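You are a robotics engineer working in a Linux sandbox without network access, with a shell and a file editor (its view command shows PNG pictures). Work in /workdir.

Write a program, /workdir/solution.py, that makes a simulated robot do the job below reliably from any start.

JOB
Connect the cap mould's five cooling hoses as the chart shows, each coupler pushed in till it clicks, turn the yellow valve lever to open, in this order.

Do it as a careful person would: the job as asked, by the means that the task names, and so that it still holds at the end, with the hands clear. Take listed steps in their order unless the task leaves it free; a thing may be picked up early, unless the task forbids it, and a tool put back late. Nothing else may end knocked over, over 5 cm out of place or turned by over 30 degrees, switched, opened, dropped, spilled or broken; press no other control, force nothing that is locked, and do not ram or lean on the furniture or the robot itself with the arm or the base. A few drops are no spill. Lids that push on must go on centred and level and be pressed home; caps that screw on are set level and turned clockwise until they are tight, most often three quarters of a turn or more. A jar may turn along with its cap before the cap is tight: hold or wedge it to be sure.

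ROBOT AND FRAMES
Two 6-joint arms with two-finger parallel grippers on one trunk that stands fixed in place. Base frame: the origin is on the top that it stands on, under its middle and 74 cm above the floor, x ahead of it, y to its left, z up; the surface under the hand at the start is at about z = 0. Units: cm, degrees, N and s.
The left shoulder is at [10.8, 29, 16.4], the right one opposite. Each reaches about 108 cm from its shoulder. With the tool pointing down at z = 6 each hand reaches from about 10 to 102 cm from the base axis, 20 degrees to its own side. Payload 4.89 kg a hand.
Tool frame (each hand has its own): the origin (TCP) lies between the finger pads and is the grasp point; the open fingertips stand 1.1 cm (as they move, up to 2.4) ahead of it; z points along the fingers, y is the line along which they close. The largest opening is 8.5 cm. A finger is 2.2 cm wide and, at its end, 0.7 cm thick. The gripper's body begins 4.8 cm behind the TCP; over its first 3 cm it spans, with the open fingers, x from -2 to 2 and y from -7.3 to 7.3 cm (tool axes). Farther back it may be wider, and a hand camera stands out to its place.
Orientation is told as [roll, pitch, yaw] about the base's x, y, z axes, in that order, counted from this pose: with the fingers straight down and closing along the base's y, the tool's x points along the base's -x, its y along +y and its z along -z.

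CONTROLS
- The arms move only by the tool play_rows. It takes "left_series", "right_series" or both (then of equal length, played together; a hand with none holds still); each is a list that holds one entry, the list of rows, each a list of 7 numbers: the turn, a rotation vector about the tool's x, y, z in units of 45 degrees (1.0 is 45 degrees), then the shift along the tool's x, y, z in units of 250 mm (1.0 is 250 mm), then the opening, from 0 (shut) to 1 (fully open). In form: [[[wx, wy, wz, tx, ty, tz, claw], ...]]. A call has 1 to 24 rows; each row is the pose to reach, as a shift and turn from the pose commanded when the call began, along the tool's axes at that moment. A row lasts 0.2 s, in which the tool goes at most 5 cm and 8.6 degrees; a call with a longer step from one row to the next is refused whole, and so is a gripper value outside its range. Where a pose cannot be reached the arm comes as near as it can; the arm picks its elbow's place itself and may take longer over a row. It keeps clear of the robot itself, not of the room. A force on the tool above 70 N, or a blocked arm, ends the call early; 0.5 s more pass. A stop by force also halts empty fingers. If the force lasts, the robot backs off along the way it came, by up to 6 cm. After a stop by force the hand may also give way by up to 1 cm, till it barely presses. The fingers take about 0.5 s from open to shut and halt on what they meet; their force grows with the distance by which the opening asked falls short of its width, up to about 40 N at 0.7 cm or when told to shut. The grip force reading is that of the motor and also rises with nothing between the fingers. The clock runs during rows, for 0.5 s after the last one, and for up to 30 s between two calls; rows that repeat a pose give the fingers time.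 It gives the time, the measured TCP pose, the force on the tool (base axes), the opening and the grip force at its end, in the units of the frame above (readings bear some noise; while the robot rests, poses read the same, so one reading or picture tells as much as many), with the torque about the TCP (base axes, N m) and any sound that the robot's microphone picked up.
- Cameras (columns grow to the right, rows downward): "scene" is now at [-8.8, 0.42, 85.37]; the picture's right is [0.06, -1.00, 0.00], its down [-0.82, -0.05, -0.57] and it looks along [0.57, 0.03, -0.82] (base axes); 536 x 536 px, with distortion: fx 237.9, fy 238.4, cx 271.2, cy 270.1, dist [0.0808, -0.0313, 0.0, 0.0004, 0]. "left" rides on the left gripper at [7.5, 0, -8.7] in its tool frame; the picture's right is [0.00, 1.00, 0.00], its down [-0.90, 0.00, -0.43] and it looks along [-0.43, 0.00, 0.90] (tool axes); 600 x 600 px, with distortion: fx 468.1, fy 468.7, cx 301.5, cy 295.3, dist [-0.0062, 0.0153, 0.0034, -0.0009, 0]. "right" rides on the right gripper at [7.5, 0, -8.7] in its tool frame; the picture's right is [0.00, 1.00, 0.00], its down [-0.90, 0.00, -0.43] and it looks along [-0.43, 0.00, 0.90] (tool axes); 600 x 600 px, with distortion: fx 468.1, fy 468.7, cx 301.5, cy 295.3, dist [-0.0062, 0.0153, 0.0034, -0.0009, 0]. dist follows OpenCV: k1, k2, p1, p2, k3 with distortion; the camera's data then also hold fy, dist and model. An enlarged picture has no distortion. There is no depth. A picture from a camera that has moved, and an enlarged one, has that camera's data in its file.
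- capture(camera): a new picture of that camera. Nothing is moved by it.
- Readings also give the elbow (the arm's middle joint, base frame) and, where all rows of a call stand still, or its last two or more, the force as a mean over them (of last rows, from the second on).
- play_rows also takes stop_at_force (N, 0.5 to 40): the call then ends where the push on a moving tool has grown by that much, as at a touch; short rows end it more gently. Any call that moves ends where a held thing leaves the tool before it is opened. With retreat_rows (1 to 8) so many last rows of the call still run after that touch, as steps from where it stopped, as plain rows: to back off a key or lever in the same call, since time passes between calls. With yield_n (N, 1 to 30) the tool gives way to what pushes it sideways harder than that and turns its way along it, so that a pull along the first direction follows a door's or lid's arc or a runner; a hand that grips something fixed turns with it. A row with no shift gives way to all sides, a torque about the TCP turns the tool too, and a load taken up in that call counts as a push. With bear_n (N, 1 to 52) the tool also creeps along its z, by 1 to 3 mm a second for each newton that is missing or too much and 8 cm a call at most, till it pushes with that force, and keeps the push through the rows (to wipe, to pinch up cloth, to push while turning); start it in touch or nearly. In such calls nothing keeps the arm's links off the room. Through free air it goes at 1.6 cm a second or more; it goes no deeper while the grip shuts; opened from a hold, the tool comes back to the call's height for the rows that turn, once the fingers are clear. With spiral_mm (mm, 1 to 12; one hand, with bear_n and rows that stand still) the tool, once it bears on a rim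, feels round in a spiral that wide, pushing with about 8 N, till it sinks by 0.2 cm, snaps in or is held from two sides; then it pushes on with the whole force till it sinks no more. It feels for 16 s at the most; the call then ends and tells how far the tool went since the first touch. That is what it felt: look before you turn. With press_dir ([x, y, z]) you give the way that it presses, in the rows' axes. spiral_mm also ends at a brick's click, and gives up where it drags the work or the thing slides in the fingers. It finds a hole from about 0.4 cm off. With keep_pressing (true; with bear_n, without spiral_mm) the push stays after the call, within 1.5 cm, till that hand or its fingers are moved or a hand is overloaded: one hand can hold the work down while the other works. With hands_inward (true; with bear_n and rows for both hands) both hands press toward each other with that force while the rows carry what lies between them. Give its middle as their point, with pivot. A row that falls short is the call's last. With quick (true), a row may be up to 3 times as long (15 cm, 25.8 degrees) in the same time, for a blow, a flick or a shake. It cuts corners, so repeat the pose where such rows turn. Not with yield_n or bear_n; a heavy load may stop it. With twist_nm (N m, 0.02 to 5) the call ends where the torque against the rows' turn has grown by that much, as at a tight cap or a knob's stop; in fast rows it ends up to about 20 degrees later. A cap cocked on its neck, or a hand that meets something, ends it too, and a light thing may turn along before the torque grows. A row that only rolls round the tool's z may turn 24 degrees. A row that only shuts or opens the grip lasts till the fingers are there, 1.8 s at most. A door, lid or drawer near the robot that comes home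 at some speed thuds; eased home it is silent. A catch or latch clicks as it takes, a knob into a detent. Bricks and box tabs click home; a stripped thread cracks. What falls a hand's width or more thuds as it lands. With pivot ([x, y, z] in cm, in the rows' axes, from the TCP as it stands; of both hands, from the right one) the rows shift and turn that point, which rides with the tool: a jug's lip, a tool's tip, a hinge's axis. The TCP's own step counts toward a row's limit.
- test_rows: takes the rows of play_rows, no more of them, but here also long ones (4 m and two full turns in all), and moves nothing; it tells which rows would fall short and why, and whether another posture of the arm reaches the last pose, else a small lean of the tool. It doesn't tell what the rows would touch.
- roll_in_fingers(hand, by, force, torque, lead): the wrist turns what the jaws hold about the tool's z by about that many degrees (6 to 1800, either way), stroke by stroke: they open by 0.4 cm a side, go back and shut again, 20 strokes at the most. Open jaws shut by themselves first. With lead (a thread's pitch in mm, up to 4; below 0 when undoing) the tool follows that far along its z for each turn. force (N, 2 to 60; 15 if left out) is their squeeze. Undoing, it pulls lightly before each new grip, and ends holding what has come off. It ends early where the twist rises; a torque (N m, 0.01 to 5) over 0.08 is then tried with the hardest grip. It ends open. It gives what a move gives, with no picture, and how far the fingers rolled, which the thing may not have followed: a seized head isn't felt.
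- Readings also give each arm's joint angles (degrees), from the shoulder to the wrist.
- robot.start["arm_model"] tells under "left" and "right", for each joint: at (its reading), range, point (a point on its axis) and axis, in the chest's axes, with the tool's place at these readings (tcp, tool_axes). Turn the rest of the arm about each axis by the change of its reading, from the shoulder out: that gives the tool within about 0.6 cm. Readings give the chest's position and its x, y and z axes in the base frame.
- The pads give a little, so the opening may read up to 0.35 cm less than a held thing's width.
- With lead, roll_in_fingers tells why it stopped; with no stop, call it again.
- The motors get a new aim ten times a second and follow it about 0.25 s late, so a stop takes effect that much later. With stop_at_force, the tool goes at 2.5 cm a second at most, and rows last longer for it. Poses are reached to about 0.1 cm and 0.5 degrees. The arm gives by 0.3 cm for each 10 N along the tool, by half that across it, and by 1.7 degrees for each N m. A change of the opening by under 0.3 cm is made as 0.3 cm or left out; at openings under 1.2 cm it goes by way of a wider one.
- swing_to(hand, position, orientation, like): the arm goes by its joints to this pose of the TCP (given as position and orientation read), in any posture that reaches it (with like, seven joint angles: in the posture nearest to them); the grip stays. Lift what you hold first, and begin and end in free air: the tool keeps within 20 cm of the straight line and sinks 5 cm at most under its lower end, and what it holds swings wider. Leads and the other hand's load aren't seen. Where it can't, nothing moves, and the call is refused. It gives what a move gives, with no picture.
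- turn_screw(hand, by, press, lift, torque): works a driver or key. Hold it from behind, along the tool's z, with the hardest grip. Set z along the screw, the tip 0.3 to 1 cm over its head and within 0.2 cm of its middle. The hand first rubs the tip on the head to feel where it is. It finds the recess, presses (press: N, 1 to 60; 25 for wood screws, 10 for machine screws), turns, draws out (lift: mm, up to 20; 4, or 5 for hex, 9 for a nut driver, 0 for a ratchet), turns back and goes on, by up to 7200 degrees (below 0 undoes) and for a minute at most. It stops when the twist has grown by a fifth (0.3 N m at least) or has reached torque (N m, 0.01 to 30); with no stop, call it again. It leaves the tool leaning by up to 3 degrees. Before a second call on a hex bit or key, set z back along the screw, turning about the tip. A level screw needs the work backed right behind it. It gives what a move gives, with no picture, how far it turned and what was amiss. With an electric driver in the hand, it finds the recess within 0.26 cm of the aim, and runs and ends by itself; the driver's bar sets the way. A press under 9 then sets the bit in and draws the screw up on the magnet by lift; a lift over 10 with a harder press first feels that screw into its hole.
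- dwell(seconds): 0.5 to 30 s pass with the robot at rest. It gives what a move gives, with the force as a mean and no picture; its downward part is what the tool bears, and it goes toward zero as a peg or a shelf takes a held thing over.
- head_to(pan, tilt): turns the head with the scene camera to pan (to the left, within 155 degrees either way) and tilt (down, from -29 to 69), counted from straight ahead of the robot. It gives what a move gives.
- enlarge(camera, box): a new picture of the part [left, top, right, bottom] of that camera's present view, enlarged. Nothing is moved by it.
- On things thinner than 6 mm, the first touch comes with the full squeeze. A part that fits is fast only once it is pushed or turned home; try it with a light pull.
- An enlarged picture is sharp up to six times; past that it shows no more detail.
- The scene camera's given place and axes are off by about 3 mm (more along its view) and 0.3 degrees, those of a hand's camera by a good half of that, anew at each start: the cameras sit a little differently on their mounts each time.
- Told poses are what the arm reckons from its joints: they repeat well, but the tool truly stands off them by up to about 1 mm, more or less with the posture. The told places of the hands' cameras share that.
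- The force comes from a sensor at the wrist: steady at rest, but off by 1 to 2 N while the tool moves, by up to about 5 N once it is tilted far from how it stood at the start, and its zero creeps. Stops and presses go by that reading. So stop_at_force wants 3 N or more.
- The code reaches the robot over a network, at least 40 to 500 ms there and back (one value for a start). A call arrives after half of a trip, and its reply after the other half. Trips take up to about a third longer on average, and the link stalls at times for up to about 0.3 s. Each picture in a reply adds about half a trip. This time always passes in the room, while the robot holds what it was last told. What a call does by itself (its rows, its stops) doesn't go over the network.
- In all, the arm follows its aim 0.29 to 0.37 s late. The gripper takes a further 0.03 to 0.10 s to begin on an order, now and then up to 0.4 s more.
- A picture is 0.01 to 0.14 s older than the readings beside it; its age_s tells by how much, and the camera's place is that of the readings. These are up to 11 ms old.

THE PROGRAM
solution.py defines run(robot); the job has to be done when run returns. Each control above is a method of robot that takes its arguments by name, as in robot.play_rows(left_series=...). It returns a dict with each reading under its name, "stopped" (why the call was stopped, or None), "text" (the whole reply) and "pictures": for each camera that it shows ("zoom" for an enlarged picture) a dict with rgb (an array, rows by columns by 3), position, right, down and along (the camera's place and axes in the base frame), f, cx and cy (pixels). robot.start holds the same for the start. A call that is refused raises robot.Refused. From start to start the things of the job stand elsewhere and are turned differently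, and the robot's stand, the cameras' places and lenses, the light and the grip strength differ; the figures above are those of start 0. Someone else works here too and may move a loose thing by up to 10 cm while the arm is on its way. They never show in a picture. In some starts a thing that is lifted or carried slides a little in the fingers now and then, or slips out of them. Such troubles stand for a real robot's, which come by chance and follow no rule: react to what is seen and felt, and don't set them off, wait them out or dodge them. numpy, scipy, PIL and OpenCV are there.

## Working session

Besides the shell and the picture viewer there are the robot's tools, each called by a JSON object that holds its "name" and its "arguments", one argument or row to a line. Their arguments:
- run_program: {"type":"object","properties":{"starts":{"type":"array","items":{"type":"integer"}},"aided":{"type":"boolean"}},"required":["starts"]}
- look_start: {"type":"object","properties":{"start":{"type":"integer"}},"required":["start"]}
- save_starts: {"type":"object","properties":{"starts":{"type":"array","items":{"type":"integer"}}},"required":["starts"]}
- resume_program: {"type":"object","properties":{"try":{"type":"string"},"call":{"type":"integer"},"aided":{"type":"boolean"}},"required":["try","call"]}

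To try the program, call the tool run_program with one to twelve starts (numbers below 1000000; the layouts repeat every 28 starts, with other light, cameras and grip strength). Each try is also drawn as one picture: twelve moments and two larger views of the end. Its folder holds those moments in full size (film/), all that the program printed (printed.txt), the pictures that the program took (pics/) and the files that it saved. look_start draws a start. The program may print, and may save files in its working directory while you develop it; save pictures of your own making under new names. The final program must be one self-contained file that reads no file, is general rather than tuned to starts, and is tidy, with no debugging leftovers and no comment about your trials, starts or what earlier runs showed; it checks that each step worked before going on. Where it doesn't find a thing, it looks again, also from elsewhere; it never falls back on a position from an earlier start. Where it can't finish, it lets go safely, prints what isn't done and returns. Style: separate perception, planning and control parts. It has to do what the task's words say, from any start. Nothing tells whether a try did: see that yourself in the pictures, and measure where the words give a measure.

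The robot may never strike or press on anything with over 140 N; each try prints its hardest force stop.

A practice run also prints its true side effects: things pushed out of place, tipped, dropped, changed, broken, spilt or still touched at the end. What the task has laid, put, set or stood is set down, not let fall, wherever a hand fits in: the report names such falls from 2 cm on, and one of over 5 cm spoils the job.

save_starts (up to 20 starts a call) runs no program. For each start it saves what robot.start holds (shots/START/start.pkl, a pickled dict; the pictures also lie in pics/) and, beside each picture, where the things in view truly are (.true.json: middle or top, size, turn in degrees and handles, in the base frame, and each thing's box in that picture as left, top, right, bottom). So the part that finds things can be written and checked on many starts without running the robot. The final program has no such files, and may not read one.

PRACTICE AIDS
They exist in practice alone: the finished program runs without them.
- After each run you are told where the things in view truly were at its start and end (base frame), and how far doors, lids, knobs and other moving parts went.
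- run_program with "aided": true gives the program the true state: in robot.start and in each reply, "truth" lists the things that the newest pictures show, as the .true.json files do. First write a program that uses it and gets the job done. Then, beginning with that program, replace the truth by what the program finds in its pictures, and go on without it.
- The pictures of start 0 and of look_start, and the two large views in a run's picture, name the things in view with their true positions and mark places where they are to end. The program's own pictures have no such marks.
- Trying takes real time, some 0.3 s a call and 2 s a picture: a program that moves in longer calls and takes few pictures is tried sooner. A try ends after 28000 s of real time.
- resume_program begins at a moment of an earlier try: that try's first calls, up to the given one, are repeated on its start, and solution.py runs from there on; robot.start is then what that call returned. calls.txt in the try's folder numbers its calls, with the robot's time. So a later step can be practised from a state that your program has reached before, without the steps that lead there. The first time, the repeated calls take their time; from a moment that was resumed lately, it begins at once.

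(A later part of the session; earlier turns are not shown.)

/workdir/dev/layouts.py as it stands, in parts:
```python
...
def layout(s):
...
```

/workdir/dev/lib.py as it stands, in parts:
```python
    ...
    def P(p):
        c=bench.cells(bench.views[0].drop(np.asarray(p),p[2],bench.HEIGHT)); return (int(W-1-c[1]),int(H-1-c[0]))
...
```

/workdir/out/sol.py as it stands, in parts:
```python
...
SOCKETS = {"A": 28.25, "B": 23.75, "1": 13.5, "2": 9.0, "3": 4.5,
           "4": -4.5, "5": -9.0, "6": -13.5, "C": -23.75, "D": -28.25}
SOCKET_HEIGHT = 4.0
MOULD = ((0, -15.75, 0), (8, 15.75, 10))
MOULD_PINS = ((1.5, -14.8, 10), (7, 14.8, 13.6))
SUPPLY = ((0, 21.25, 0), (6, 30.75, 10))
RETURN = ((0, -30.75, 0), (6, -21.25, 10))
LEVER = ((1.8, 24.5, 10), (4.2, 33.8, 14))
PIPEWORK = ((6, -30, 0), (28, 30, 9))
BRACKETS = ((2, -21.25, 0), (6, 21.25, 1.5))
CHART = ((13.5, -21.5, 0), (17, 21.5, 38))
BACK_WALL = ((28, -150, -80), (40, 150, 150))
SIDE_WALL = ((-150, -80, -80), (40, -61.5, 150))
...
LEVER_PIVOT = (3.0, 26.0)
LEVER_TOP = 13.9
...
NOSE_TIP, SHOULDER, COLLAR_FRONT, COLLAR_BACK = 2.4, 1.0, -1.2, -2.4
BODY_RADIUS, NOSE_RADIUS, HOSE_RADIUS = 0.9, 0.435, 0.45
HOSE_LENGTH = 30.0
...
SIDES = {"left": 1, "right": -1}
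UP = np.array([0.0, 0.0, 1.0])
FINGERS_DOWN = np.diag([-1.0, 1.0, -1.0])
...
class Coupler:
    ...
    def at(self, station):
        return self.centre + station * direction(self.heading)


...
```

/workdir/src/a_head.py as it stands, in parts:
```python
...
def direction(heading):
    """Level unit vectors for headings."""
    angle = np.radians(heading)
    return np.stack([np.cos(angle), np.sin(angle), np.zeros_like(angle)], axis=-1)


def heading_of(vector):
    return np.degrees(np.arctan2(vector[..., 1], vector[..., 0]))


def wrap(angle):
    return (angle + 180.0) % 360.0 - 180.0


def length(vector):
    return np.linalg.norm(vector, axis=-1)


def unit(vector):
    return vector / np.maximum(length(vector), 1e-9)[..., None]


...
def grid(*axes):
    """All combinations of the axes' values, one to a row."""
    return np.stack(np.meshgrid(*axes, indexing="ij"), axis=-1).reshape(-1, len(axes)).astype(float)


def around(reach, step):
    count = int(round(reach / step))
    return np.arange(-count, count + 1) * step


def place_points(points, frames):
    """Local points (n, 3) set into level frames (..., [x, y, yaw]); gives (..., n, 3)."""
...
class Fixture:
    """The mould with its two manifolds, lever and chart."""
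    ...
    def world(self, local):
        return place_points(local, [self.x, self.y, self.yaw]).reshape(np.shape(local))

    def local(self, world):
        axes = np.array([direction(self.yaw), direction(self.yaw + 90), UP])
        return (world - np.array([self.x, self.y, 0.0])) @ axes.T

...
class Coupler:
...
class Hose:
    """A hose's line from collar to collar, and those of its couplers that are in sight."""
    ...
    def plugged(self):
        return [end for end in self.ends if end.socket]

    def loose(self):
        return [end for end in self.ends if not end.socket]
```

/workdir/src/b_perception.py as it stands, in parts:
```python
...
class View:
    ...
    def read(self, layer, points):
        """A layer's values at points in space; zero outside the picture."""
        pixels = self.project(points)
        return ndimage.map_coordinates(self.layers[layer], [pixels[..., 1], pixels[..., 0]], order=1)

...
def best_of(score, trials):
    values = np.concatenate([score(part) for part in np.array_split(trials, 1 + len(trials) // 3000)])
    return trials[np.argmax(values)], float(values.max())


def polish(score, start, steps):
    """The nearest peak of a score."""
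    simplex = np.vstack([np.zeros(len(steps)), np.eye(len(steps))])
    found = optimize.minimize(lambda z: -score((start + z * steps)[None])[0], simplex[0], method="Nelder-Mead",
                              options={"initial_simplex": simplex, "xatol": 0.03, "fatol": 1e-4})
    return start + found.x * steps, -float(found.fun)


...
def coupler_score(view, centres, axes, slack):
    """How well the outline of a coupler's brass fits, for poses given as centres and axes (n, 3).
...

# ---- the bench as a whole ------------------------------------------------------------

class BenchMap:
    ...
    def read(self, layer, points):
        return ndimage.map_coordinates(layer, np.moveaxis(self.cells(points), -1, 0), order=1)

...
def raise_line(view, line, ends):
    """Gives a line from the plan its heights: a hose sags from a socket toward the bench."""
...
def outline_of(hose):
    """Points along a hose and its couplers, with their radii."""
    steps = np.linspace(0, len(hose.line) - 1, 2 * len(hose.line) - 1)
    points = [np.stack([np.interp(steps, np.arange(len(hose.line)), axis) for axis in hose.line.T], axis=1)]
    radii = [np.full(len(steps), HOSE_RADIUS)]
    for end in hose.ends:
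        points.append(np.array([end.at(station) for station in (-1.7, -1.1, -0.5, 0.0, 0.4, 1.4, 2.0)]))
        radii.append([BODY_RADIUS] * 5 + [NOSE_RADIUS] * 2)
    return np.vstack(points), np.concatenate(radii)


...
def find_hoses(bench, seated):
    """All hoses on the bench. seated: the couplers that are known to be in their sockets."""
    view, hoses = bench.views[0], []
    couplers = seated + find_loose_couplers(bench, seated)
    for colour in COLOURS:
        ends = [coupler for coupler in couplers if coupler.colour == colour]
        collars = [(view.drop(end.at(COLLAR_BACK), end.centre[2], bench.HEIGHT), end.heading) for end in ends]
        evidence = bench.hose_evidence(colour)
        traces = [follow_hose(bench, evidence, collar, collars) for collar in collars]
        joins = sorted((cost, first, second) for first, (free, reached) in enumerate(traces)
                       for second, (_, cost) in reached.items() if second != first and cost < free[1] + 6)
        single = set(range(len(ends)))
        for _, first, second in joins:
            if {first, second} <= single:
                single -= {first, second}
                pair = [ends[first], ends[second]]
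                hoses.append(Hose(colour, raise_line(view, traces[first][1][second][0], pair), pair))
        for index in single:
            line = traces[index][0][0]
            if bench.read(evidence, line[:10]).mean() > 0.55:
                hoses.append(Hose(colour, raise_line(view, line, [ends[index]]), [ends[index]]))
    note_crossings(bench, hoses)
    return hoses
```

View /workdir/out/t.png

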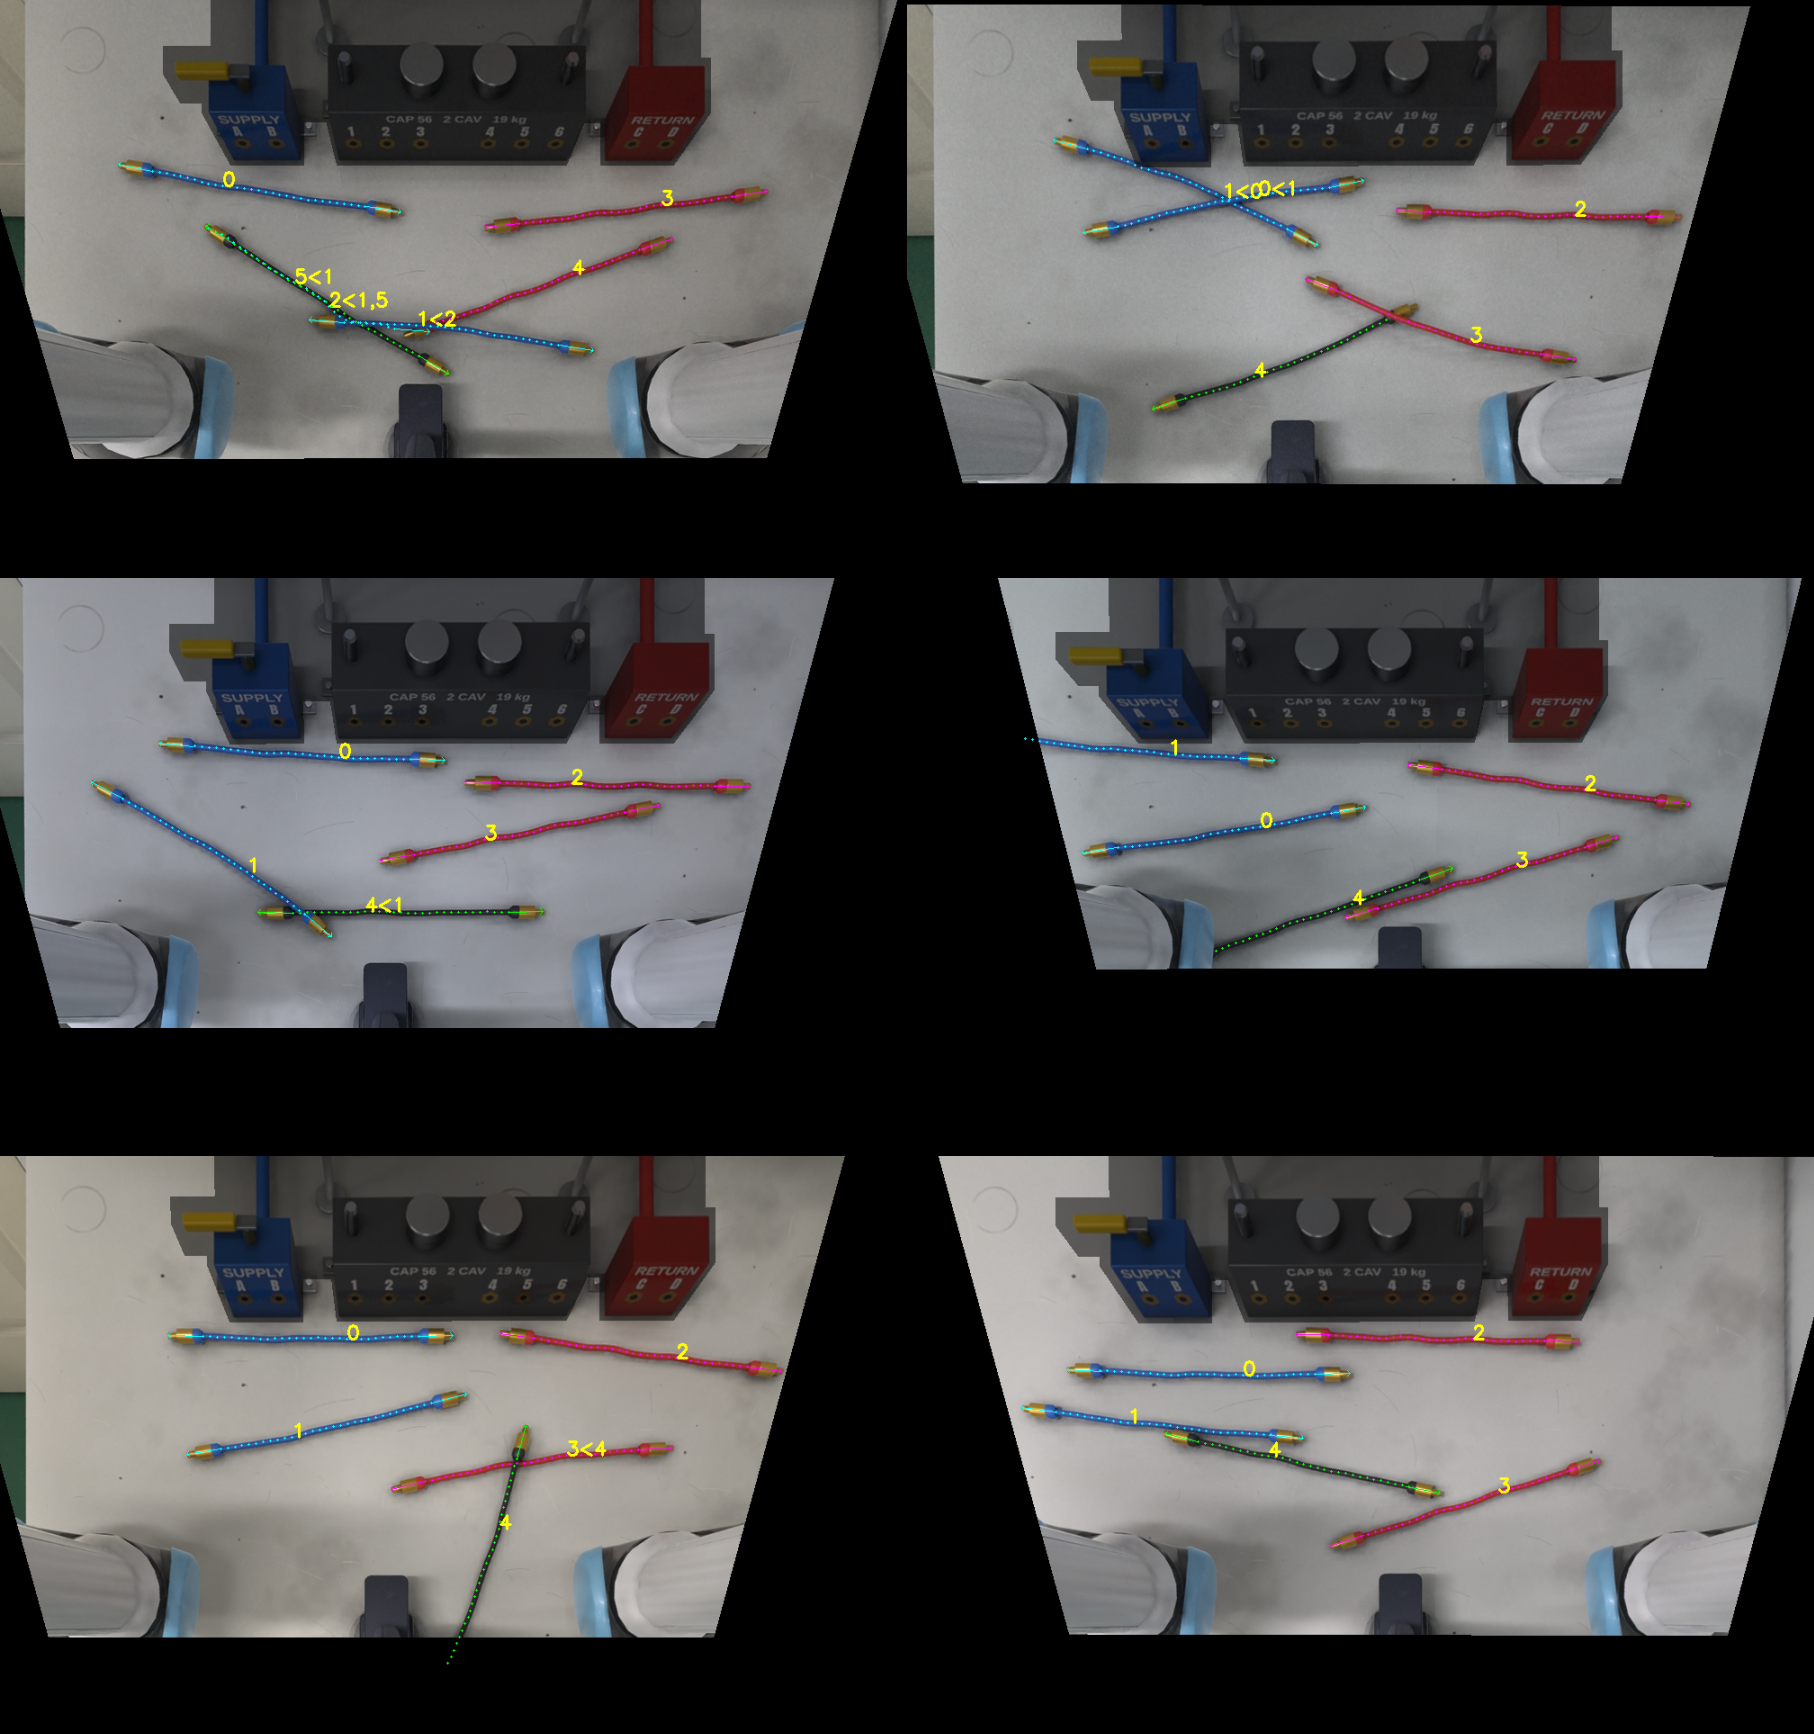

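```bash
cd /workdir; python3 - <<'E'
import re
p='src/b_perception.py'; s=open(p).read()
s=s.replace('''        for index in single:
            line = traces[index][0][0]
            if bench.read(evidence, line[:10]).mean() > 0.55:
                hoses.append(Hose(colour, raise_line(view, line, [ends[index]]), [ends[index]]))
''','''        for index in sorted(single, key=lambda i: traces[i][0][1]):
            line = traces[index][0][0]
            hose = Hose(colour, raise_line(view, line, [ends[index]]), [ends[index]])
            fresh = np.ones(len(line), bool)
            for other in hoses:
                if other.colour == colour:
                    fresh &= cKDTree(other.line[:, :2]).query(hose.line[:, :2])[0] > 0.8
            if ends[index].socket or np.sum(fresh & (bench.read(evidence, line) > 0.6)) >= 12:
                hoses.append(hose)
''')
s=s.replace('''    for end in hose.ends:
        points.append(np.array([end.at(station)''','''    ends = list(hose.ends)
    if len(ends) == 1:
        heading = heading_of(hose.line[-1] - hose.line[-3])
        ends.append(Coupler(hose.line[-1] - COLLAR_BACK * direction(heading), heading, hose.colour))
    for end in ends:
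        points.append(np.array([end.at(station)''')
s=s.replace('''# ---- the bench as a whole''','''def fit_held_coupler(view, centre, axis, upward, start):
    """How a held coupler stands off its due place: along, sideways and upward, and its pitch."""
    sideways = np.cross(upward, axis)

    def score(slack):
        def of(shifts):
            pitch = np.radians(shifts[:, 3:])
            axes = np.cos(pitch) * axis + np.sin(pitch) * upward
            centres = centre + shifts[:, :3] @ np.array([axis, sideways, upward])
            return coupler_score(view, centres, axes, slack) - np.sum(((shifts - start) / [6, 3, 4, 120]) ** 2, axis=1)
        return of

    shift, _ = best_of(score(0.2), start + grid(around(1.2, 0.15), around(0.3, 0.15), around(0.6, 0.3), around(20, 10)))
    return polish(score(0.07), shift, np.array([0.08, 0.05, 0.08, 3.0]))


# ---- the bench as a whole''')
open(p,'w').write(s)
E
cat > src/c_planning.py <<'E'
# ======================================================================================
# Planning
# ======================================================================================
# A pose is [x, y, z, yaw, tilt, roll]: tilt leans the hand toward its camera, roll leans it
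# sideways. A route is a list of waypoints {side: pose}; a hand that isn't named stays.

PARK = {side: np.array([42.0, 27.0 * sign, 50.0, 0.0, 0.0, 0.0]) for side, sign in SIDES.items()}
FULL_OPENING = 8.5
JAW_GAP = 3.0
GRIP_STATION = -0.95
HOVER = 7.0
TRAVEL_HEIGHT, CARRY_HEIGHT, WAIT_HEIGHT, HANG_HEIGHT = 24.0, 17.0, 8.5, 35.0
READY_GAP = 2.2
HAND_SPACING = 19.25
SPAN = HOSE_LENGTH - 2 * COLLAR_BACK
HANG_BACK, HANG_DROP = 17.7, 26.5
POST = (((-8, -3, 0), (7.2, 3, 11.5)), ((-5.5, -5.5, 0), (5.5, 5.5, 2)), ((-14, -4, 0), (1, 4, 90)))
ROOM = (MOULD, MOULD_PINS, SUPPLY, RETURN, LEVER, PIPEWORK, BRACKETS, CHART, BACK_WALL, SIDE_WALL)


def rotation(poses):
    """The tool's axes, as columns."""
    poses = np.asarray(poses, float)
    angles = np.stack([poses[..., 3], poses[..., 5], -poses[..., 4]], axis=-1)
    return Rotation.from_euler("ZXY", angles, degrees=True).as_matrix() @ FINGERS_DOWN


def shifted(pose, shift):
    return pose + np.append(shift, [0, 0, 0])


def backed_off(pose, distance):
    return shifted(pose, -distance * rotation(pose)[:, 2])


def at_height(pose, height):
    return shifted(pose, (height - pose[2]) * UP)


def spread(start, route, step, turn):
    """Both hands' poses along a route, at most a step and a turn apart."""
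    now, poses = dict(start), []
    for waypoint in route:
        goal = {**now, **waypoint}
        count = int(np.ceil(max(max(length(goal[s][:3] - now[s][:3]) / step,
                                    length(goal[s][3:] - now[s][3:]) / turn, 1) for s in now)))
        poses += [{s: now[s] + (goal[s] - now[s]) * k / count for s in now} for k in range(1, count + 1)]
        now = goal
    return poses


# ---- the robot's shape ---------------------------------------------------------------

def fingertip_reach(opening):
    return np.sqrt(33.06 - (opening / 2 - 0.55) ** 2) - 3.3


def hand_points(opening):
    """Points on the gripper's hull, in the tool's frame."""
    half, tip = opening / 2, fingertip_reach(opening)
    finger = [(half + out, tip - back) for out, back in
              ((0.05, 0), (0.7, 0), (0.05, 1), (1.0, 1), (1.4, 2), (1.9, 3), (2.6, 4), (3.2, 5.1))]
    between = [(0, tip - back) for back in (2.5, 3.5, 4.5)]
    points = [(x, sign * y, z) for x in (-1.1, -0.37, 0.37, 1.1) for sign in (-1, 1) for y, z in finger + between]
    points += [(x, sign * y, z) for x in (-1.35, 1.35) for sign in (-1, 1)
               for y, z in ((5.4, -4.8), (6.3, -5.9), (6.75, -7.1), (5.5, -8.5))]
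    points += [(x, sign * y, z) for x in (-2, 2) for sign in (-1, 1) for y, z in ((half + 1.5, -2), (2, -4.8))]
    points += [(*(3.75 * direction(angle)[:2]), z) for angle in range(0, 360, 30) for z in (-8, -12)]
    return np.array(points, float)


def arm_shape(side, poses, opening=JAW_GAP):
    """Spheres that cover an arm at poses (n, 6), and whether it can take each of them."""
    mirror = np.array([1, SIDES[side], 1])
    poses = np.asarray(poses, float) * np.append(mirror, [SIDES[side], 1, SIDES[side]])
    axes, tcp = rotation(poses), poses[:, :3]
    base = np.broadcast_to([6.0, 42.0, 16.4], tcp.shape)
    wrist = tcp - 24.2 * axes[..., 2]
    radius = length((wrist - base)[:, :2])
    swing = heading_of(wrist - base) + np.degrees(np.arcsin(np.minimum(1, 13.4 / radius)))
    outward, inward = direction(swing), direction(swing - 90)
    knuckle = wrist - 10 * unit(np.cross(inward, axes[..., 2]))
    forearm_end = knuckle - 12.7 * inward
    out, high = np.sum((knuckle - base) * outward, axis=1), knuckle[:, 2] - base[:, 2]
    stretch = np.hypot(out, high)
    lean = np.arctan2(out, high) - np.arccos(np.clip((42.5 ** 2 + stretch ** 2 - 39.2 ** 2) / (85 * stretch), -1, 1))
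    upper = np.sin(lean)[:, None] * outward + np.cos(lean)[:, None] * UP
    elbow, shoulder = base + 42.5 * upper, base + 13.8 * inward
    camera = tcp + axes @ [7.5, 0, -9.5]
    lens = camera - shoulder
    lens_gap = length(lens - np.clip(np.sum(lens * upper, axis=1), 0, 42.5)[:, None] * upper)
    able = ((radius > 15) & (stretch > 15.8) & (stretch < 79) & (np.degrees(lean) > -44) & (lens_gap > 11.3)
            & (np.abs(poses[:, 3] - swing) < 168))
    links = ((base - 10 * UP, base, 7.5, 2), (base, shoulder, 7.5, 3), (shoulder, shoulder + 42.5 * upper, 6.0, 8),
             (elbow, shoulder + 42.5 * upper, 6.5, 3), (elbow, forearm_end, 5.0, 8), (forearm_end, knuckle, 5.0, 3),
             (knuckle, wrist, 4.8, 3), (wrist, tcp - 12 * axes[..., 2], 4.0, 4), (camera, camera, 3.0, 1))
    centres = [np.linspace(first, last, count, axis=1) for first, last, _, count in links]
    radii = [np.full(count, size) for _, _, size, count in links]
    hand = hand_points(opening)
    centres.append(tcp[:, None] + hand @ axes.swapaxes(1, 2))
    radii.append(np.zeros(len(hand)))
    return np.concatenate(centres, axis=1) * mirror, np.concatenate(radii), able


def box_distance(points, boxes):
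    low, high = np.array(boxes, float).swapaxes(0, 1)
    outside = np.maximum(low - points[..., None, :], points[..., None, :] - high)
    return (length(np.maximum(outside, 0)) + np.minimum(outside.max(axis=-1), 0)).min(axis=-1)


def arm_fits(fixture, side, poses, margin, opening=JAW_GAP, room=ROOM):
    """Whether an arm can take all the poses, clear of the room and of the robot's post."""
    centres, radii, able = arm_shape(side, poses, opening)
    if not able.all():
        return False
    gaps = np.minimum(box_distance(fixture.local(centres), room), box_distance(centres, POST)) - radii
    return bool(gaps.min() >= margin)


def route_fits(fixture, start, route, opening=JAW_GAP, room=ROOM):
    """Whether both arms can follow a route, clear of the room and of each other."""
    poses = spread(start, route, 4.0, 15.0)
    tracks = {side: np.array([pose[side] for pose in poses]) for side in SIDES}
    moving = {side for waypoint in route for side in waypoint}
    if not all(arm_fits(fixture, side, tracks[side], 0.25, opening, room) for side in moving):
        return False
    (left, radii, _), (right, _, _) = (arm_shape(side, tracks[side], opening) for side in SIDES)
    bulky = (radii > 0) | (np.arange(len(radii)) % 3 == 0)
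    radii = np.maximum(radii[bulky], 1.0)
    gaps = length(left[:, bulky, None] - right[:, None, bulky]) - radii[:, None] - radii
    return bool(gaps.min() >= 1.0)


# ---- grips ---------------------------------------------------------------------------

@dataclass(frozen=True)
class Grip:
    """A way to hold a coupler: the camera rides over the hose or, if backward, over the nose."""
    side: str
    tilt: float
    backward: bool = False

    def unwind(self, heading):
        """The count of a heading that keeps the wrist within its range."""
        sign, half_turn = SIDES[self.side], 180 * self.backward
        return sign * (wrap(sign * (heading + half_turn) + 35) - 35) - half_turn

    def depth(self):
        """How far ahead of the TCP the coupler lies when the fingertips just reach the bench."""
        tilt = np.radians(abs(self.tilt))
        return fingertip_reach(2 * BODY_RADIUS) - (BODY_RADIUS - 0.04 - 1.1 * np.sin(tilt)) / np.cos(tilt)

    def pose(self, centre, heading, roll=0.0):
        pose = np.array([*(centre + GRIP_STATION * direction(heading)), heading + 180 * self.backward, self.tilt, roll])
        return backed_off(pose, self.depth())

    def taking(self, coupler):
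        return self.pose(coupler.centre, self.unwind(coupler.heading))

    def carried(self, pose):
        """The centre, axis and upward direction of the coupler in a hand at this pose."""
        axes = rotation(shifted(pose, [0, 0, 0]) - [0, 0, 0, 0, 0, 0])
        tilt = np.radians(self.tilt)
        axis = axes @ [-np.cos(tilt), 0, np.sin(tilt)] * (-1 if self.backward else 1)
        upward = axes @ [-np.sin(tilt), 0, -np.cos(tilt)]
        return pose[:3] + self.depth() * axes[:, 2] - GRIP_STATION * axis, axis, upward


PLUG_TILTS = (10.0, 6.0)
PLUG_ROLLS = (0.0, 12.0, 22.0)
MOVING_GRIPS = ((10.0, False), (0.0, False), (10.0, True), (22.0, False), (-12.0, False), (22.0, True), (-12.0, True))


@dataclass
class Hold:
    """One hand's part in a plan: the coupler that it takes, and the socket, if any, for it."""
    grip: Grip
    coupler: Coupler
    socket: str = None
    roll: float = 0.0

    def facing(self, fixture, gap):
        """The pose with the coupler's nose that far in front of its socket."""
        return self.grip.pose(fixture.socket(self.socket, NOSE_TIP + gap), fixture.yaw, self.roll)


@dataclass
class Plan:
    """An action. The route starts where the holds are taken or, without holds, at the parked pose."""
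    kind: str
    hose: Hose
    spot: np.ndarray
    holds: list
    route: list


def reach_route(holds):
    hover = {hold.grip.side: backed_off(hold.grip.taking(hold.coupler), HOVER) for hold in holds}
    return [{side: at_height(pose, TRAVEL_HEIGHT) for side, pose in hover.items()}, hover]


def leave_route(side, pose):
    clear = backed_off(pose, HOVER)
    return [{side: clear}, {side: at_height(clear, max(clear[2], TRAVEL_HEIGHT))}, {side: PARK[side]}]


def ready_route(hold, fixture):
    ready = hold.facing(fixture, READY_GAP)
    return [{hold.grip.side: shifted(ready, (WAIT_HEIGHT - SOCKET_HEIGHT) * UP)}, {hold.grip.side: ready}]


def whole_route(plan, fixture):
    """All that the hands do in a plan, from the parked pose on."""
    if not plan.holds:
        return plan.route
    route = reach_route(plan.holds) + [{h.grip.side: h.grip.taking(h.coupler) for h in plan.holds}] + plan.route
    for hold in plan.holds:
        side = hold.grip.side
        if hold.socket:
            route += ready_route(hold, fixture) + [{side: hold.facing(fixture, SHOULDER - NOSE_TIP)}]
        route += leave_route(side, route[-1][side])
    return route


# ---- how a hose bends ----------------------------------------------------------------

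def arc_chord(arc, turn):
    return arc * np.sinc(turn / 360.0)


def bend_route(holds, fixture):
    """Lifts a hose by both couplers, bends it to a U and brings it over the first socket."""
    first = holds[0]
    left, right = sorted(holds, key=lambda hold: hold.grip.side)
    arc = HOSE_LENGTH - 0.6
    headings = np.array([hold.grip.unwind(hold.coupler.heading) for hold in (left, right)])
    collars = np.array([hold.coupler.at(COLLAR_BACK) for hold in (left, right)])
    across = direction(fixture.yaw + 90)
    goal = (fixture.socket(first.socket, NOSE_TIP + READY_GAP - COLLAR_BACK)
            - SIDES[first.grip.side] * HAND_SPACING / 2 * across)
    chord_heading = heading_of(collars[0] - collars[1])
    slack = min(0.0, length(collars[0] - collars[1]) - arc_chord(arc, 180 - headings[0] + headings[1]))
    route = []
    for share in np.linspace(0, 1, 5):
        now = headings + (fixture.yaw - headings) * share
        chord = (arc_chord(arc, 180 - now[0] + now[1]) + (1 - share) * slack
                 + share * (HAND_SPACING - arc_chord(arc, 180)))
        half = chord / 2 * direction(chord_heading + (fixture.yaw + 90 - chord_heading) * share)
        middle = (collars.mean(axis=0) * (1 - share) + goal * share) * [1, 1, 0] + CARRY_HEIGHT * UP
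        route.append({hold.grip.side: hold.grip.pose(middle + sign * half - COLLAR_BACK * direction(heading),
                                                     heading, share * first.roll)
                      for hold, heading, sign in zip((left, right), now, (1, -1))})
    return route + [{side: shifted(pose, (WAIT_HEIGHT - CARRY_HEIGHT) * UP) for side, pose in route[-1].items()}]


def tethered_end(fixture, socket, turn, height):
    """Where the free coupler is when a hose curves away from its socket by a turn."""
    collar = fixture.socket(socket, SHOULDER - COLLAR_BACK) * [1, 1, 0] + height * UP
    back = fixture.yaw + 180
    return collar + arc_chord(HOSE_LENGTH - 0.8, turn) * direction(back + turn / 2) - COLLAR_BACK * direction(back + turn)


def swing_route(hold, fixture, anchor):
    """Lifts the free coupler of a hose whose other one is seated, and curves it round to its socket."""
    way = np.sign(SOCKETS[anchor] - SOCKETS[hold.socket])
    turn = wrap(hold.coupler.heading - fixture.yaw - 180)
    if abs(hold.grip.unwind(hold.coupler.heading) - (fixture.yaw + turn - 180 * way)) > 1:
        return None
    error = (hold.coupler.centre - tethered_end(fixture, anchor, turn, 0)) * [1, 1, 0]
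    goal = fixture.socket(hold.socket, NOSE_TIP + READY_GAP) - tethered_end(fixture, anchor, 180 * way, SOCKET_HEIGHT)
    route = []
    for share in np.linspace(0, 1, 6):
        now = turn + (180 * way - turn) * share
        centre = tethered_end(fixture, anchor, now, WAIT_HEIGHT) + (1 - share) ** 2 * error + share ** 3 * goal
        route.append({hold.grip.side: hold.grip.pose(centre, fixture.yaw + now - 180 * way, share * hold.roll)})
    return route


def lay_route(grip, pose, goal):
    """Lifts a hose by the held coupler till it hangs, and lays it straight, that coupler at goal."""
    heading = grip.unwind(goal.heading)
    route = [{grip.side: at_height(pose, HANG_HEIGHT + grip.depth())}]
    for height in (HANG_HEIGHT, 27.0, 20.0, 14.0, 8.0, 3.0, 0.0):
        share = min(1.0, height / HANG_DROP)
        back = (SPAN - HANG_BACK) * share ** 1.6 + 2.5 * share ** 0.5
        route.append({grip.side: grip.pose(goal.at(-back) + height * UP, heading)})
    return route


def loop_of(fixture, link):
    """The hose as it will lie once a link is made."""
    colour, left, right = link
    radius = min((SOCKETS[left] - SOCKETS[right]) / 2, HOSE_LENGTH / np.pi)
    leg = HOSE_LENGTH / 2 - np.pi * radius / 2
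    run = np.linspace(-HOSE_LENGTH / 2, HOSE_LENGTH / 2, 31)
    angle = np.clip(run / radius, -np.pi / 2, np.pi / 2)
    out = SHOULDER - COLLAR_BACK + leg + radius * np.cos(angle) - np.abs(run - radius * angle)
    line = np.c_[-out, (SOCKETS[left] + SOCKETS[right]) / 2 - radius * np.sin(angle), np.full(31, 2.5)]
    return Hose(colour, fixture.world(line), [seated_coupler(fixture, name, colour) for name in (left, right)])


def seated_coupler(fixture, socket, colour):
    return Coupler(fixture.socket(socket, SHOULDER), fixture.yaw, colour, socket)


class Clutter:
    """The hoses that fingers have to stay clear of."""

    def __init__(self, hoses):
        outlines = [outline_of(hose) for hose in hoses] + [(np.full((1, 3), 500.0), np.zeros(1))]
        self.points = np.vstack([points for points, _ in outlines])
        self.radii = np.concatenate([radii for _, radii in outlines])
        self.plan = cKDTree(self.points[:, :2])

    def gap(self, pose, opening=JAW_GAP):
        near = self.plan.query_ball_point(pose[:2], 10.0)
        if not near:
            return 10.0
        hand = pose[:3] + hand_points(opening) @ rotation(pose).T
        return float(np.min(cKDTree(hand).query(self.points[near])[0] - self.radii[near]))

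    def distance(self, points):
        return self.plan.query(points[..., :2])[0]


# ---- choosing an action --------------------------------------------------------------

class Planner:
    """Proposes actions for the bench as last surveyed, the best first."""

    def __init__(self, fixture, links, hoses, history):
        self.fixture, self.hoses, self.history = fixture, hoses, history
        used = {end.socket for hose in hoses for end in hose.plugged()}
        self.links = links
        self.open_links = sorted((link for link in links if not used & set(link[1:])),
                                 key=lambda link: SOCKETS[link[1]] - SOCKETS[link[2]])
        self.loose = sorted((hose for hose in hoses if not hose.plugged() and self.link_for(hose)),
                            key=lambda hose: (hose.colour == "black", -fixture.local(hose.line)[:, 0].mean()))
        self.half_done = [hose for hose in hoses if len(hose.plugged()) == 1
                          and not used >= set(self.link_at(hose.plugged()[0].socket)[1:])]

    def link_for(self, hose):
        return next((link for link in self.open_links if link[0] == hose.colour), None)

    def link_at(self, socket):
        return next(link for link in self.links if socket in link[1:])

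    def others(self, hose):
        return [other for other in self.hoses if other is not hose]

    def proposals(self):
        stuck = [hose for hose in self.loose
                 if not self.takeable(hose, [other for other in self.hoses if other.plugged()])]
        harmless = [hose for hose in self.loose if not self.endangered_by(hose)]
        endangered = [other for hose in self.loose for other in self.endangered_by(hose)]
        uncovered = sorted(self.loose, key=lambda hose: (
            hose not in endangered, hose.colour == "black" and hose not in endangered, self.just_laid(hose),
            sum(not other.plugged() for other in hose.below)))
        steps = ([(self.finishes, hose) for hose in self.half_done] + [(self.rakes, hose) for hose in stuck]
                 + [(self.connections, hose) for hose in harmless]
                 + [(self.relocations, hose) for hose in uncovered if hose in harmless or hose in endangered]
                 + [(self.connections, hose) for hose in self.loose if hose not in harmless]
                 + [(self.relocations, hose) for hose in uncovered]
                 + [(self.rakes, hose) for hose in self.loose + self.half_done if hose not in stuck])
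        for make, hose in steps:
            for plan in make(hose):
                if self.history.tries(plan) < 2 and route_fits(self.fixture, PARK, whole_route(plan, self.fixture)):
                    yield plan

    def just_laid(self, hose):
        return self.history.laid_last(hose)

    def can_take(self, grip, coupler, clutter, margin=0.0):
        pose = grip.taking(coupler)
        return (arm_fits(self.fixture, grip.side, [pose, backed_off(pose, HOVER)], 0.6 + margin)
                and clutter.gap(pose) >= 0.25 + margin)

    def moving_grips(self, hose, clutter):
        for (tilt, backward), coupler in itertools.product(MOVING_GRIPS, hose.loose()):
            for side in sorted(SIDES, key=lambda s: -SIDES[s] * coupler.centre[1]):
                grip = Grip(side, tilt, backward)
                if SIDES[side] * coupler.centre[1] > -16 and self.can_take(grip, coupler, clutter):
                    yield Hold(grip, coupler)

    def takeable(self, hose, obstacles):
        return any(self.moving_grips(hose, Clutter(obstacles)))

    def endangered_by(self, hose):
        """The hoses that could no longer be taken up once this one is connected."""
        loops = [other for other in self.hoses if other.plugged()]
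        return [other for other in self.loose if other is not hose and self.takeable(other, loops)
                and not self.takeable(other, loops + [loop_of(self.fixture, self.link_for(hose))])]

    def lies_level(self, hose, coupler):
        """Whether a coupler rests on the bench, with no other hose under its neck."""
        line = hose.line if coupler is hose.ends[0] else hose.line[::-1]
        neck = np.vstack([line[:5], coupler.centre, coupler.at(NOSE_TIP)])
        lying = [other for other in self.others(hose) if other not in hose.below]
        return Clutter(lying).distance(neck).min() > 0.7

    def plug_holds(self, side, coupler, socket, clutter):
        """Holds by which a hand can take a coupler and seat it, the most upright first."""
        for roll, tilt in itertools.product(PLUG_ROLLS, PLUG_TILTS):
            hold = Hold(Grip(side, tilt), coupler, socket, SIDES[side] * roll)
            poses = [hold.facing(self.fixture, gap) for gap in (READY_GAP + 0.7, SHOULDER - NOSE_TIP)]
            if arm_fits(self.fixture, side, poses, 0.25) and self.can_take(hold.grip, coupler, clutter):
                yield hold

    def connections(self, hose):
        covered = any(other.plugged() for other in hose.below) or bool(hose.below)
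        if len(hose.ends) < 2 or (covered and not self.just_laid(hose)):
            return
        left, right = sorted(hose.ends, key=lambda end: -end.centre[1])
        askew = [heading_of(left.centre - right.centre) - 90, left.heading - 90, right.heading + 90]
        if np.max(np.abs(wrap(np.array(askew)))) > 55 or not all(self.lies_level(hose, end) for end in hose.ends):
            return
        clutter = Clutter(self.others(hose))
        _, left_socket, right_socket = self.link_for(hose)
        choices = [list(self.plug_holds("left", left, left_socket, clutter))[:2],
                   list(self.plug_holds("right", right, right_socket, clutter))[:2]]
        for pair in itertools.product(*choices):
            holds = sorted(pair, key=lambda hold: -abs(SOCKETS[hold.socket]))
            for order in (holds, holds[::-1]):
                yield Plan("connect", hose, left.centre, order, bend_route(order, self.fixture))

    def finishes(self, hose):
        anchor = hose.plugged()[0].socket
        socket = next(name for name in self.link_at(anchor)[1:] if name != anchor)
        clutter = Clutter(self.others(hose))
        for coupler, side in itertools.product(hose.loose(), SIDES):
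            for hold in self.plug_holds(side, coupler, socket, clutter):
                route = swing_route(hold, self.fixture, anchor)
                if route:
                    yield Plan("finish", hose, coupler.centre, [hold], route)

    def lanes(self, hose):
        """Straight places for a hose in which both hands can take it, as (left, right) couplers."""
        clutter = Clutter(self.others(hose))
        loops = Clutter([other for other in self.others(hose) if other.plugged()])
        lanes = grid(np.arange(11, self.fixture.x - 7, 1.25), around(25, 2.5), 90 + around(30, 7.5))
        ends = place_points(grid([SPAN / 2, -SPAN / 2], [0], [BODY_RADIUS]), lanes)
        stations = np.arange(-14, 14.1, 1.0)
        body = place_points(grid(stations, [0], [0]), lanes)
        necks = place_points(grid(np.r_[SPAN / 2 + around(2, 1), -SPAN / 2 + around(2, 1)], [0], [0]), lanes)
        bases = np.array([[6.0, 42.0], [6.0, -42.0]])
        room = np.minimum.reduce([clutter.distance(necks).min(axis=1) - 3,
                                  length(ends[..., :2] - bases).min(axis=1) - 24,
                                  -self.fixture.local(ends)[..., 0].max(axis=1) - 7.5,
                                  ends[..., 0].min(axis=1) - 9,
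                                  length(body[..., :2]).min(axis=1) - 8])
        crossed = (clutter.distance(body) < 1.2) * np.where(np.abs(stations) > 8, 1.0, 0.35)
        merit = (np.minimum(room, 3.5) - 0.5 * crossed.sum(axis=1) - 0.3 * (loops.distance(body) < 1.5).sum(axis=1)
                 - np.abs(lanes[:, 2] - 90) / 40 - np.abs(lanes[:, 1]) / 40)
        for index in np.argsort(-merit)[:150]:
            pair = [Coupler(ends[index, k], wrap(lanes[index, 2] + 180 * k), hose.colour) for k in (0, 1)]
            if room[index] > 0 and all(self.can_take(Grip(side, PLUG_TILTS[0]), coupler, clutter, 0.3)
                                       for side, coupler in zip(SIDES, pair)):
                yield pair

    def lay_routes(self, grip, pose, lanes):
        """Ways to lay a held hose into lanes, the least turn of the hand first."""
        for pair in lanes:
            for goal in sorted(pair, key=lambda end: abs(grip.taking(end)[3] - pose[3])):
                if arm_fits(self.fixture, grip.side, [grip.taking(goal)], 0.6):
                    yield lay_route(grip, pose, goal)

    def relocations(self, hose):
        holds = list(itertools.islice(self.moving_grips(hose, Clutter(self.others(hose))), 4))
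        for lane in itertools.islice(self.lanes(hose), 12 if holds else 0):
            for hold in holds:
                for route in self.lay_routes(hold.grip, hold.grip.taking(hold.coupler), [lane]):
                    yield Plan("lay", hose, hold.coupler.centre, [hold], route)

    def rakes(self, hose):
        """Strokes with shut fingers that push a hose toward the open middle of the bench."""
        clutter = Clutter(self.hoses)
        middle = np.array([(self.fixture.x + 8) / 2, 0.0, 0.0])
        strokes = []
        for index in range(1, len(hose.line) - 1):
            point = hose.line[index] * [1, 1, 0]
            push = unit(np.cross(hose.line[index + 1] - hose.line[index - 1], UP))
            gain = (middle - point) @ push
            from_end = len(hose.line) - index if hose.plugged() else min(index, len(hose.line) - index)
            strokes.append((min(abs(gain), 10) - 0.4 * from_end, point, push * np.sign(gain)))
        for _, point, push in sorted(strokes, key=lambda stroke: -stroke[0]):
            for tilt, backward in ((12.0, False), (25.0, False), (0.0, True), (-15.0, True)):
                side = "left" if point[1] > 0 else "right"
                yaw = Grip(side, tilt).unwind(heading_of(push if backward else -push))
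                tip = point - 2.3 * push + (0.2 + 1.1 * np.sin(np.radians(abs(tilt)))) * UP
                down = backed_off(np.array([*tip, yaw, tilt, 0.0]), fingertip_reach(0.0))
                done = shifted(down, 11 * push)
                if arm_fits(self.fixture, side, [down, done], 0.5, 0.0) and clutter.gap(down, 0.0) > 0.25:
                    route = [{side: at_height(down, TRAVEL_HEIGHT)}, {side: shifted(down, 4 * UP)}, {side: down},
                             {side: done}] + leave_route(side, done)
                    yield Plan("rake", hose, point, [], route)


class History:
    """What has been tried, so that the planner doesn't go round in circles."""

    def __init__(self):
        self.plans = []

    def tries(self, plan):
        return sum(old.kind == plan.kind and length(old.spot - plan.spot) < 1.5 for old in self.plans)

    def laid_last(self, hose):
        """Whether this is the hose that the last action laid down, and so lies on top."""
        if not self.plans or self.plans[-1].kind != "lay" or self.plans[-1].hose.colour != hose.colour:
            return False
        (pose,) = self.plans[-1].route[-1].values()
        centre, _, _ = self.plans[-1].holds[0].grip.carried(pose)
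        return any(length(end.centre - centre) < 2.5 for end in hose.ends)


def inspection_pose(fixture, side, across):
    """A pose from which a hand's camera looks at the sockets round a place across the fixture."""
    return np.array([*fixture.world([-7.0, across, 19.0]), fixture.yaw, 25.0, 0.0])


def lever_pose(fixture, angle):
    """The pose that holds the lever's handle when it is turned by an angle."""
    heading = fixture.yaw + 90 + angle
    handle = fixture.world([*LEVER_PIVOT, LEVER_TOP + 0.4]) + 5.4 * direction(heading)
    return np.array([*handle, heading - 180, 0.0, 0.0])


E
python3 - <<'E'
p='/workdir/src/c_planning.py'; s=open(p).read()
s=s.replace("rotation(shifted(pose, [0, 0, 0]) - [0, 0, 0, 0, 0, 0])","rotation(pose)")
s=s.replace('''        covered = any(other.plugged() for other in hose.below) or bool(hose.below)
        if len(hose.ends) < 2 or (covered and not self.just_laid(hose)):''','''        if len(hose.ends) < 2 or (hose.below and not self.just_laid(hose)):''')
open(p,'w').write(s)
E
cat > dev/t_plan.py <<'E'
from lib import *
LINKS=[('blue','A','2'),('blue','B','1'),('black','3','4'),('red','5','D'),('red','6','C')]
def mk(col,a,b):
    return Hose(col,np.linspace(a.at(-2.4),b.at(-2.4),31)*[1,1,0]+0.45*UP,[a,b])
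def true_scene(s):
    th,lev=layout(s); f=Fixture(lev[0]-3,lev[1]-26,0.); H=[]
    for h in th:
        C=h['corners']; a=C[0]; b=C[np.argmax(length(C-a))]; d=unit(a-b)
        H.append(mk(h['col'],Coupler(a+2.3*d,heading_of(d),h['col']),Coupler(b-2.3*d,heading_of(-d),h['col'])))
    return f,H
def cross(H,order):
    for h in H:
        h.below=[o for o in H if o is not h and order[id(o)]>order[id(h)] and cKDTree(outline_of(o)[0][:,:2]).query(outline_of(h)[0][:,:2])[0].min()<0.6]
if __name__=='__main__':
  for s in ([int(a) for a in sys.argv[1:]] or range(28)):
    f,H=true_scene(s); order={id(h):i for i,h in enumerate(H)}; keep=list(H); hist=History(); log=[]; t=time.time()
    for k in range(16):
        cross(H,order); P=Planner(f,LINKS,H,hist)
        if not P.open_links: log.append('DONE'); break
        p=next(P.proposals(),None)
        if p is None: log.append('STUCK'); break
        hist.plans.append(p); H.remove(p.hose)
        if p.kind=='connect':
            n=loop_of(f,P.link_for(p.hose)); log.append(''.join(h.socket+('' if h.roll==0 and h.grip.tilt==10 else f'({h.grip.tilt:.0f},{h.roll:.0f})') for h in p.holds))
        elif p.kind=='lay':
            g=p.holds[0].grip; c,a,_=g.carried(p.route[-1][g.side]); n=mk(p.hose.colour,Coupler(c,heading_of(a),p.hose.colour),Coupler(c-34.8*a,heading_of(-a),p.hose.colour))
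            log.append(f'lay-{p.hose.colour[:3]}'+('' if (g.tilt,g.backward)==(10,False) else f'({g.tilt:.0f},{int(g.backward)})'))
        else:
            (sd,a),=p.route[2].items(); d=p.route[3][sd][:3]-a[:3]; d*=0.7
            n=mk(p.hose.colour,*[Coupler(e.centre+d,e.heading,e.colour) for e in p.hose.ends]); log.append('rake-'+p.hose.colour[:3])
        H.append(n); keep.append(n); order[id(n)]=10+k
    print(s,f.x,f.y,' '.join(log),'%.0fs'%(time.time()-t))
E
python3 dev/t_plan.py
```

```text
0 46.0 0.5 C6 B1 lay-blu(0,0) A2 lay-red D5 lay-bla lay-bla lay-bla rake-bla 34 DONE 4s
1 41.0 0.5 C6 lay-blu B1 lay-red(0,0) lay-blu A2 lay-red lay-red lay-bla 34 rake-red D5 DONE 6s
2 41.0 -4.5 C6 lay-blu B1 lay-red(22,0) D5 lay-blu A2 lay-bla 34 DONE 2s
3 36.0 -4.5 lay-red(0,0) C(6,-0)6 lay-red D(6,-12)5 lay-blu(22,0) B1 lay-blu A2 lay-bla lay-bla lay-bla lay-bla lay-bla rake-bla rake-bla rake-bla 4s
4 41.0 -4.5 lay-blu(10,1) B1 lay-red C6 lay-red lay-blu A2 lay-red lay-red lay-red lay-red lay-bla 34 rake-red lay-red D5 4s
5 41.0 -4.5 lay-red C6 34 lay-blu(10,1) B1 lay-red D5 lay-blu(-12,0) lay-blu lay-blu lay-blu lay-blu rake-blu lay-blu rake-blu lay-blu 4s
6 36.0 0.5 rake-red 34 lay-red C6 lay-blu(22,0) lay-red(10,1) D(6,-0)5 lay-blu B1 lay-blu lay-blu rake-blu rake-blu rake-blu rake-blu rake-blu 7s
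7 41.0 0.5 34 lay-red(0,0) C6 lay-blu(22,1) B1 lay-blu A2 lay-red lay-red lay-red rake-red rake-red rake-red rake-red rake-red rake-red 8s
8 46.0 -9.5 6C lay-blu B1 lay-blu A2 lay-red 5D 34 DONE 1s
9 41.0 0.5 lay-blu B1 34 lay-red lay-blu(-12,1) lay-red C6 lay-red D5 lay-blu lay-blu rake-blu rake-blu rake-blu rake-blu rake-blu 9s
10 41.0 0.5 lay-blu B1 lay-red C6 lay-blu lay-red lay-blu A2 lay-red D5 lay-bla(22,0) lay-bla lay-bla rake-bla rake-bla rake-bla 7s
11 41.0 -9.5 C6 lay-blu(10,1) B1 lay-red lay-blu(0,0) A2 34 lay-red D5 DONE 2s
12 41.0 0.5 B1 34 lay-blu(-12,0) A2 lay-red C6 lay-red lay-red lay-red rake-red rake-red rake-red rake-red rake-red rake-red rake-red 10s
13 46.0 -4.5 34 lay-blu B1 lay-red C6 lay-blu A2 lay-red(-12,0) lay-red lay-red lay-red lay-red rake-red lay-red rake-red lay-red 3s
14 36.0 5.5 lay-blu lay-blu B(6,0)1 lay-blu lay-blu lay-blu lay-bla(22,0) lay-bla lay-bla rake-blu rake-blu rake-blu rake-blu rake-blu rake-blu rake-blu 13s
15 41.0 -4.5 B1 lay-blu(10,1) A2 lay-red C6 34 lay-red D5 DONE 1s
16 41.0 -4.5 B1 lay-blu(-12,0) A2 lay-red C6 lay-red D5 lay-bla 34 DONE 2s
17 46.0 5.5 1B C6 lay-blu A2 lay-bla 34 lay-red lay-red lay-red rake-red lay-red rake-red lay-red rake-red rake-red rake-red 7s
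18 46.0 -9.5 B1 lay-blu(0,0) A2 lay-red 6C lay-red 5D lay-bla 34 DONE 1s
19 41.0 -4.5 lay-red C6 lay-red D5 lay-bla 34 lay-blu lay-blu B1 lay-blu lay-blu lay-blu lay-blu rake-blu lay-blu rake-blu 4s
20 41.0 -4.5 34 lay-blu B1 lay-red(0,0) C6 lay-red lay-blu A2 lay-red lay-red lay-red lay-red rake-red lay-red rake-red lay-red 3s
21 46.0 5.5 1B A(6,0)2 3(6,0)4 lay-red lay-red lay-red rake-red lay-red(0,0) rake-red lay-red(0,0) rake-red lay-red(22,0) rake-red lay-red(22,0) rake-red rake-red 15s
22 36.0 -4.5 rake-red 34 lay-blu B1 lay-red(-12,0) C(6,-0)6 lay-blu A2 lay-red lay-red lay-red lay-red lay-red rake-red lay-red rake-red 3s
23 41.0 5.5 lay-blu B1 lay-red C6 lay-blu A2 lay-red lay-red lay-red lay-bla lay-red(0,0) D5 lay-bla lay-bla lay-bla lay-bla 7s
24 46.0 -9.5 B1 34 lay-blu(10,1) A2 lay-red(22,0) 6C lay-red(10,1) 5D DONE 2s
25 46.0 -4.5 B1 34 lay-blu A2 lay-red C6 lay-red(10,1) lay-red lay-red lay-red lay-red rake-red lay-red rake-red lay-red rake-red 3s
26 46.0 -9.5 rake-red B1 34 lay-blu(10,1) A2 lay-red(22,0) 6C 5D DONE 2s
27 41.0 5.5 lay-blu B1 lay-red C6 lay-blu A2 lay-red D(6,-0)5 lay-bla lay-bla lay-bla lay-bla lay-bla rake-bla lay-bla(10,1) rake-bla 6s
```

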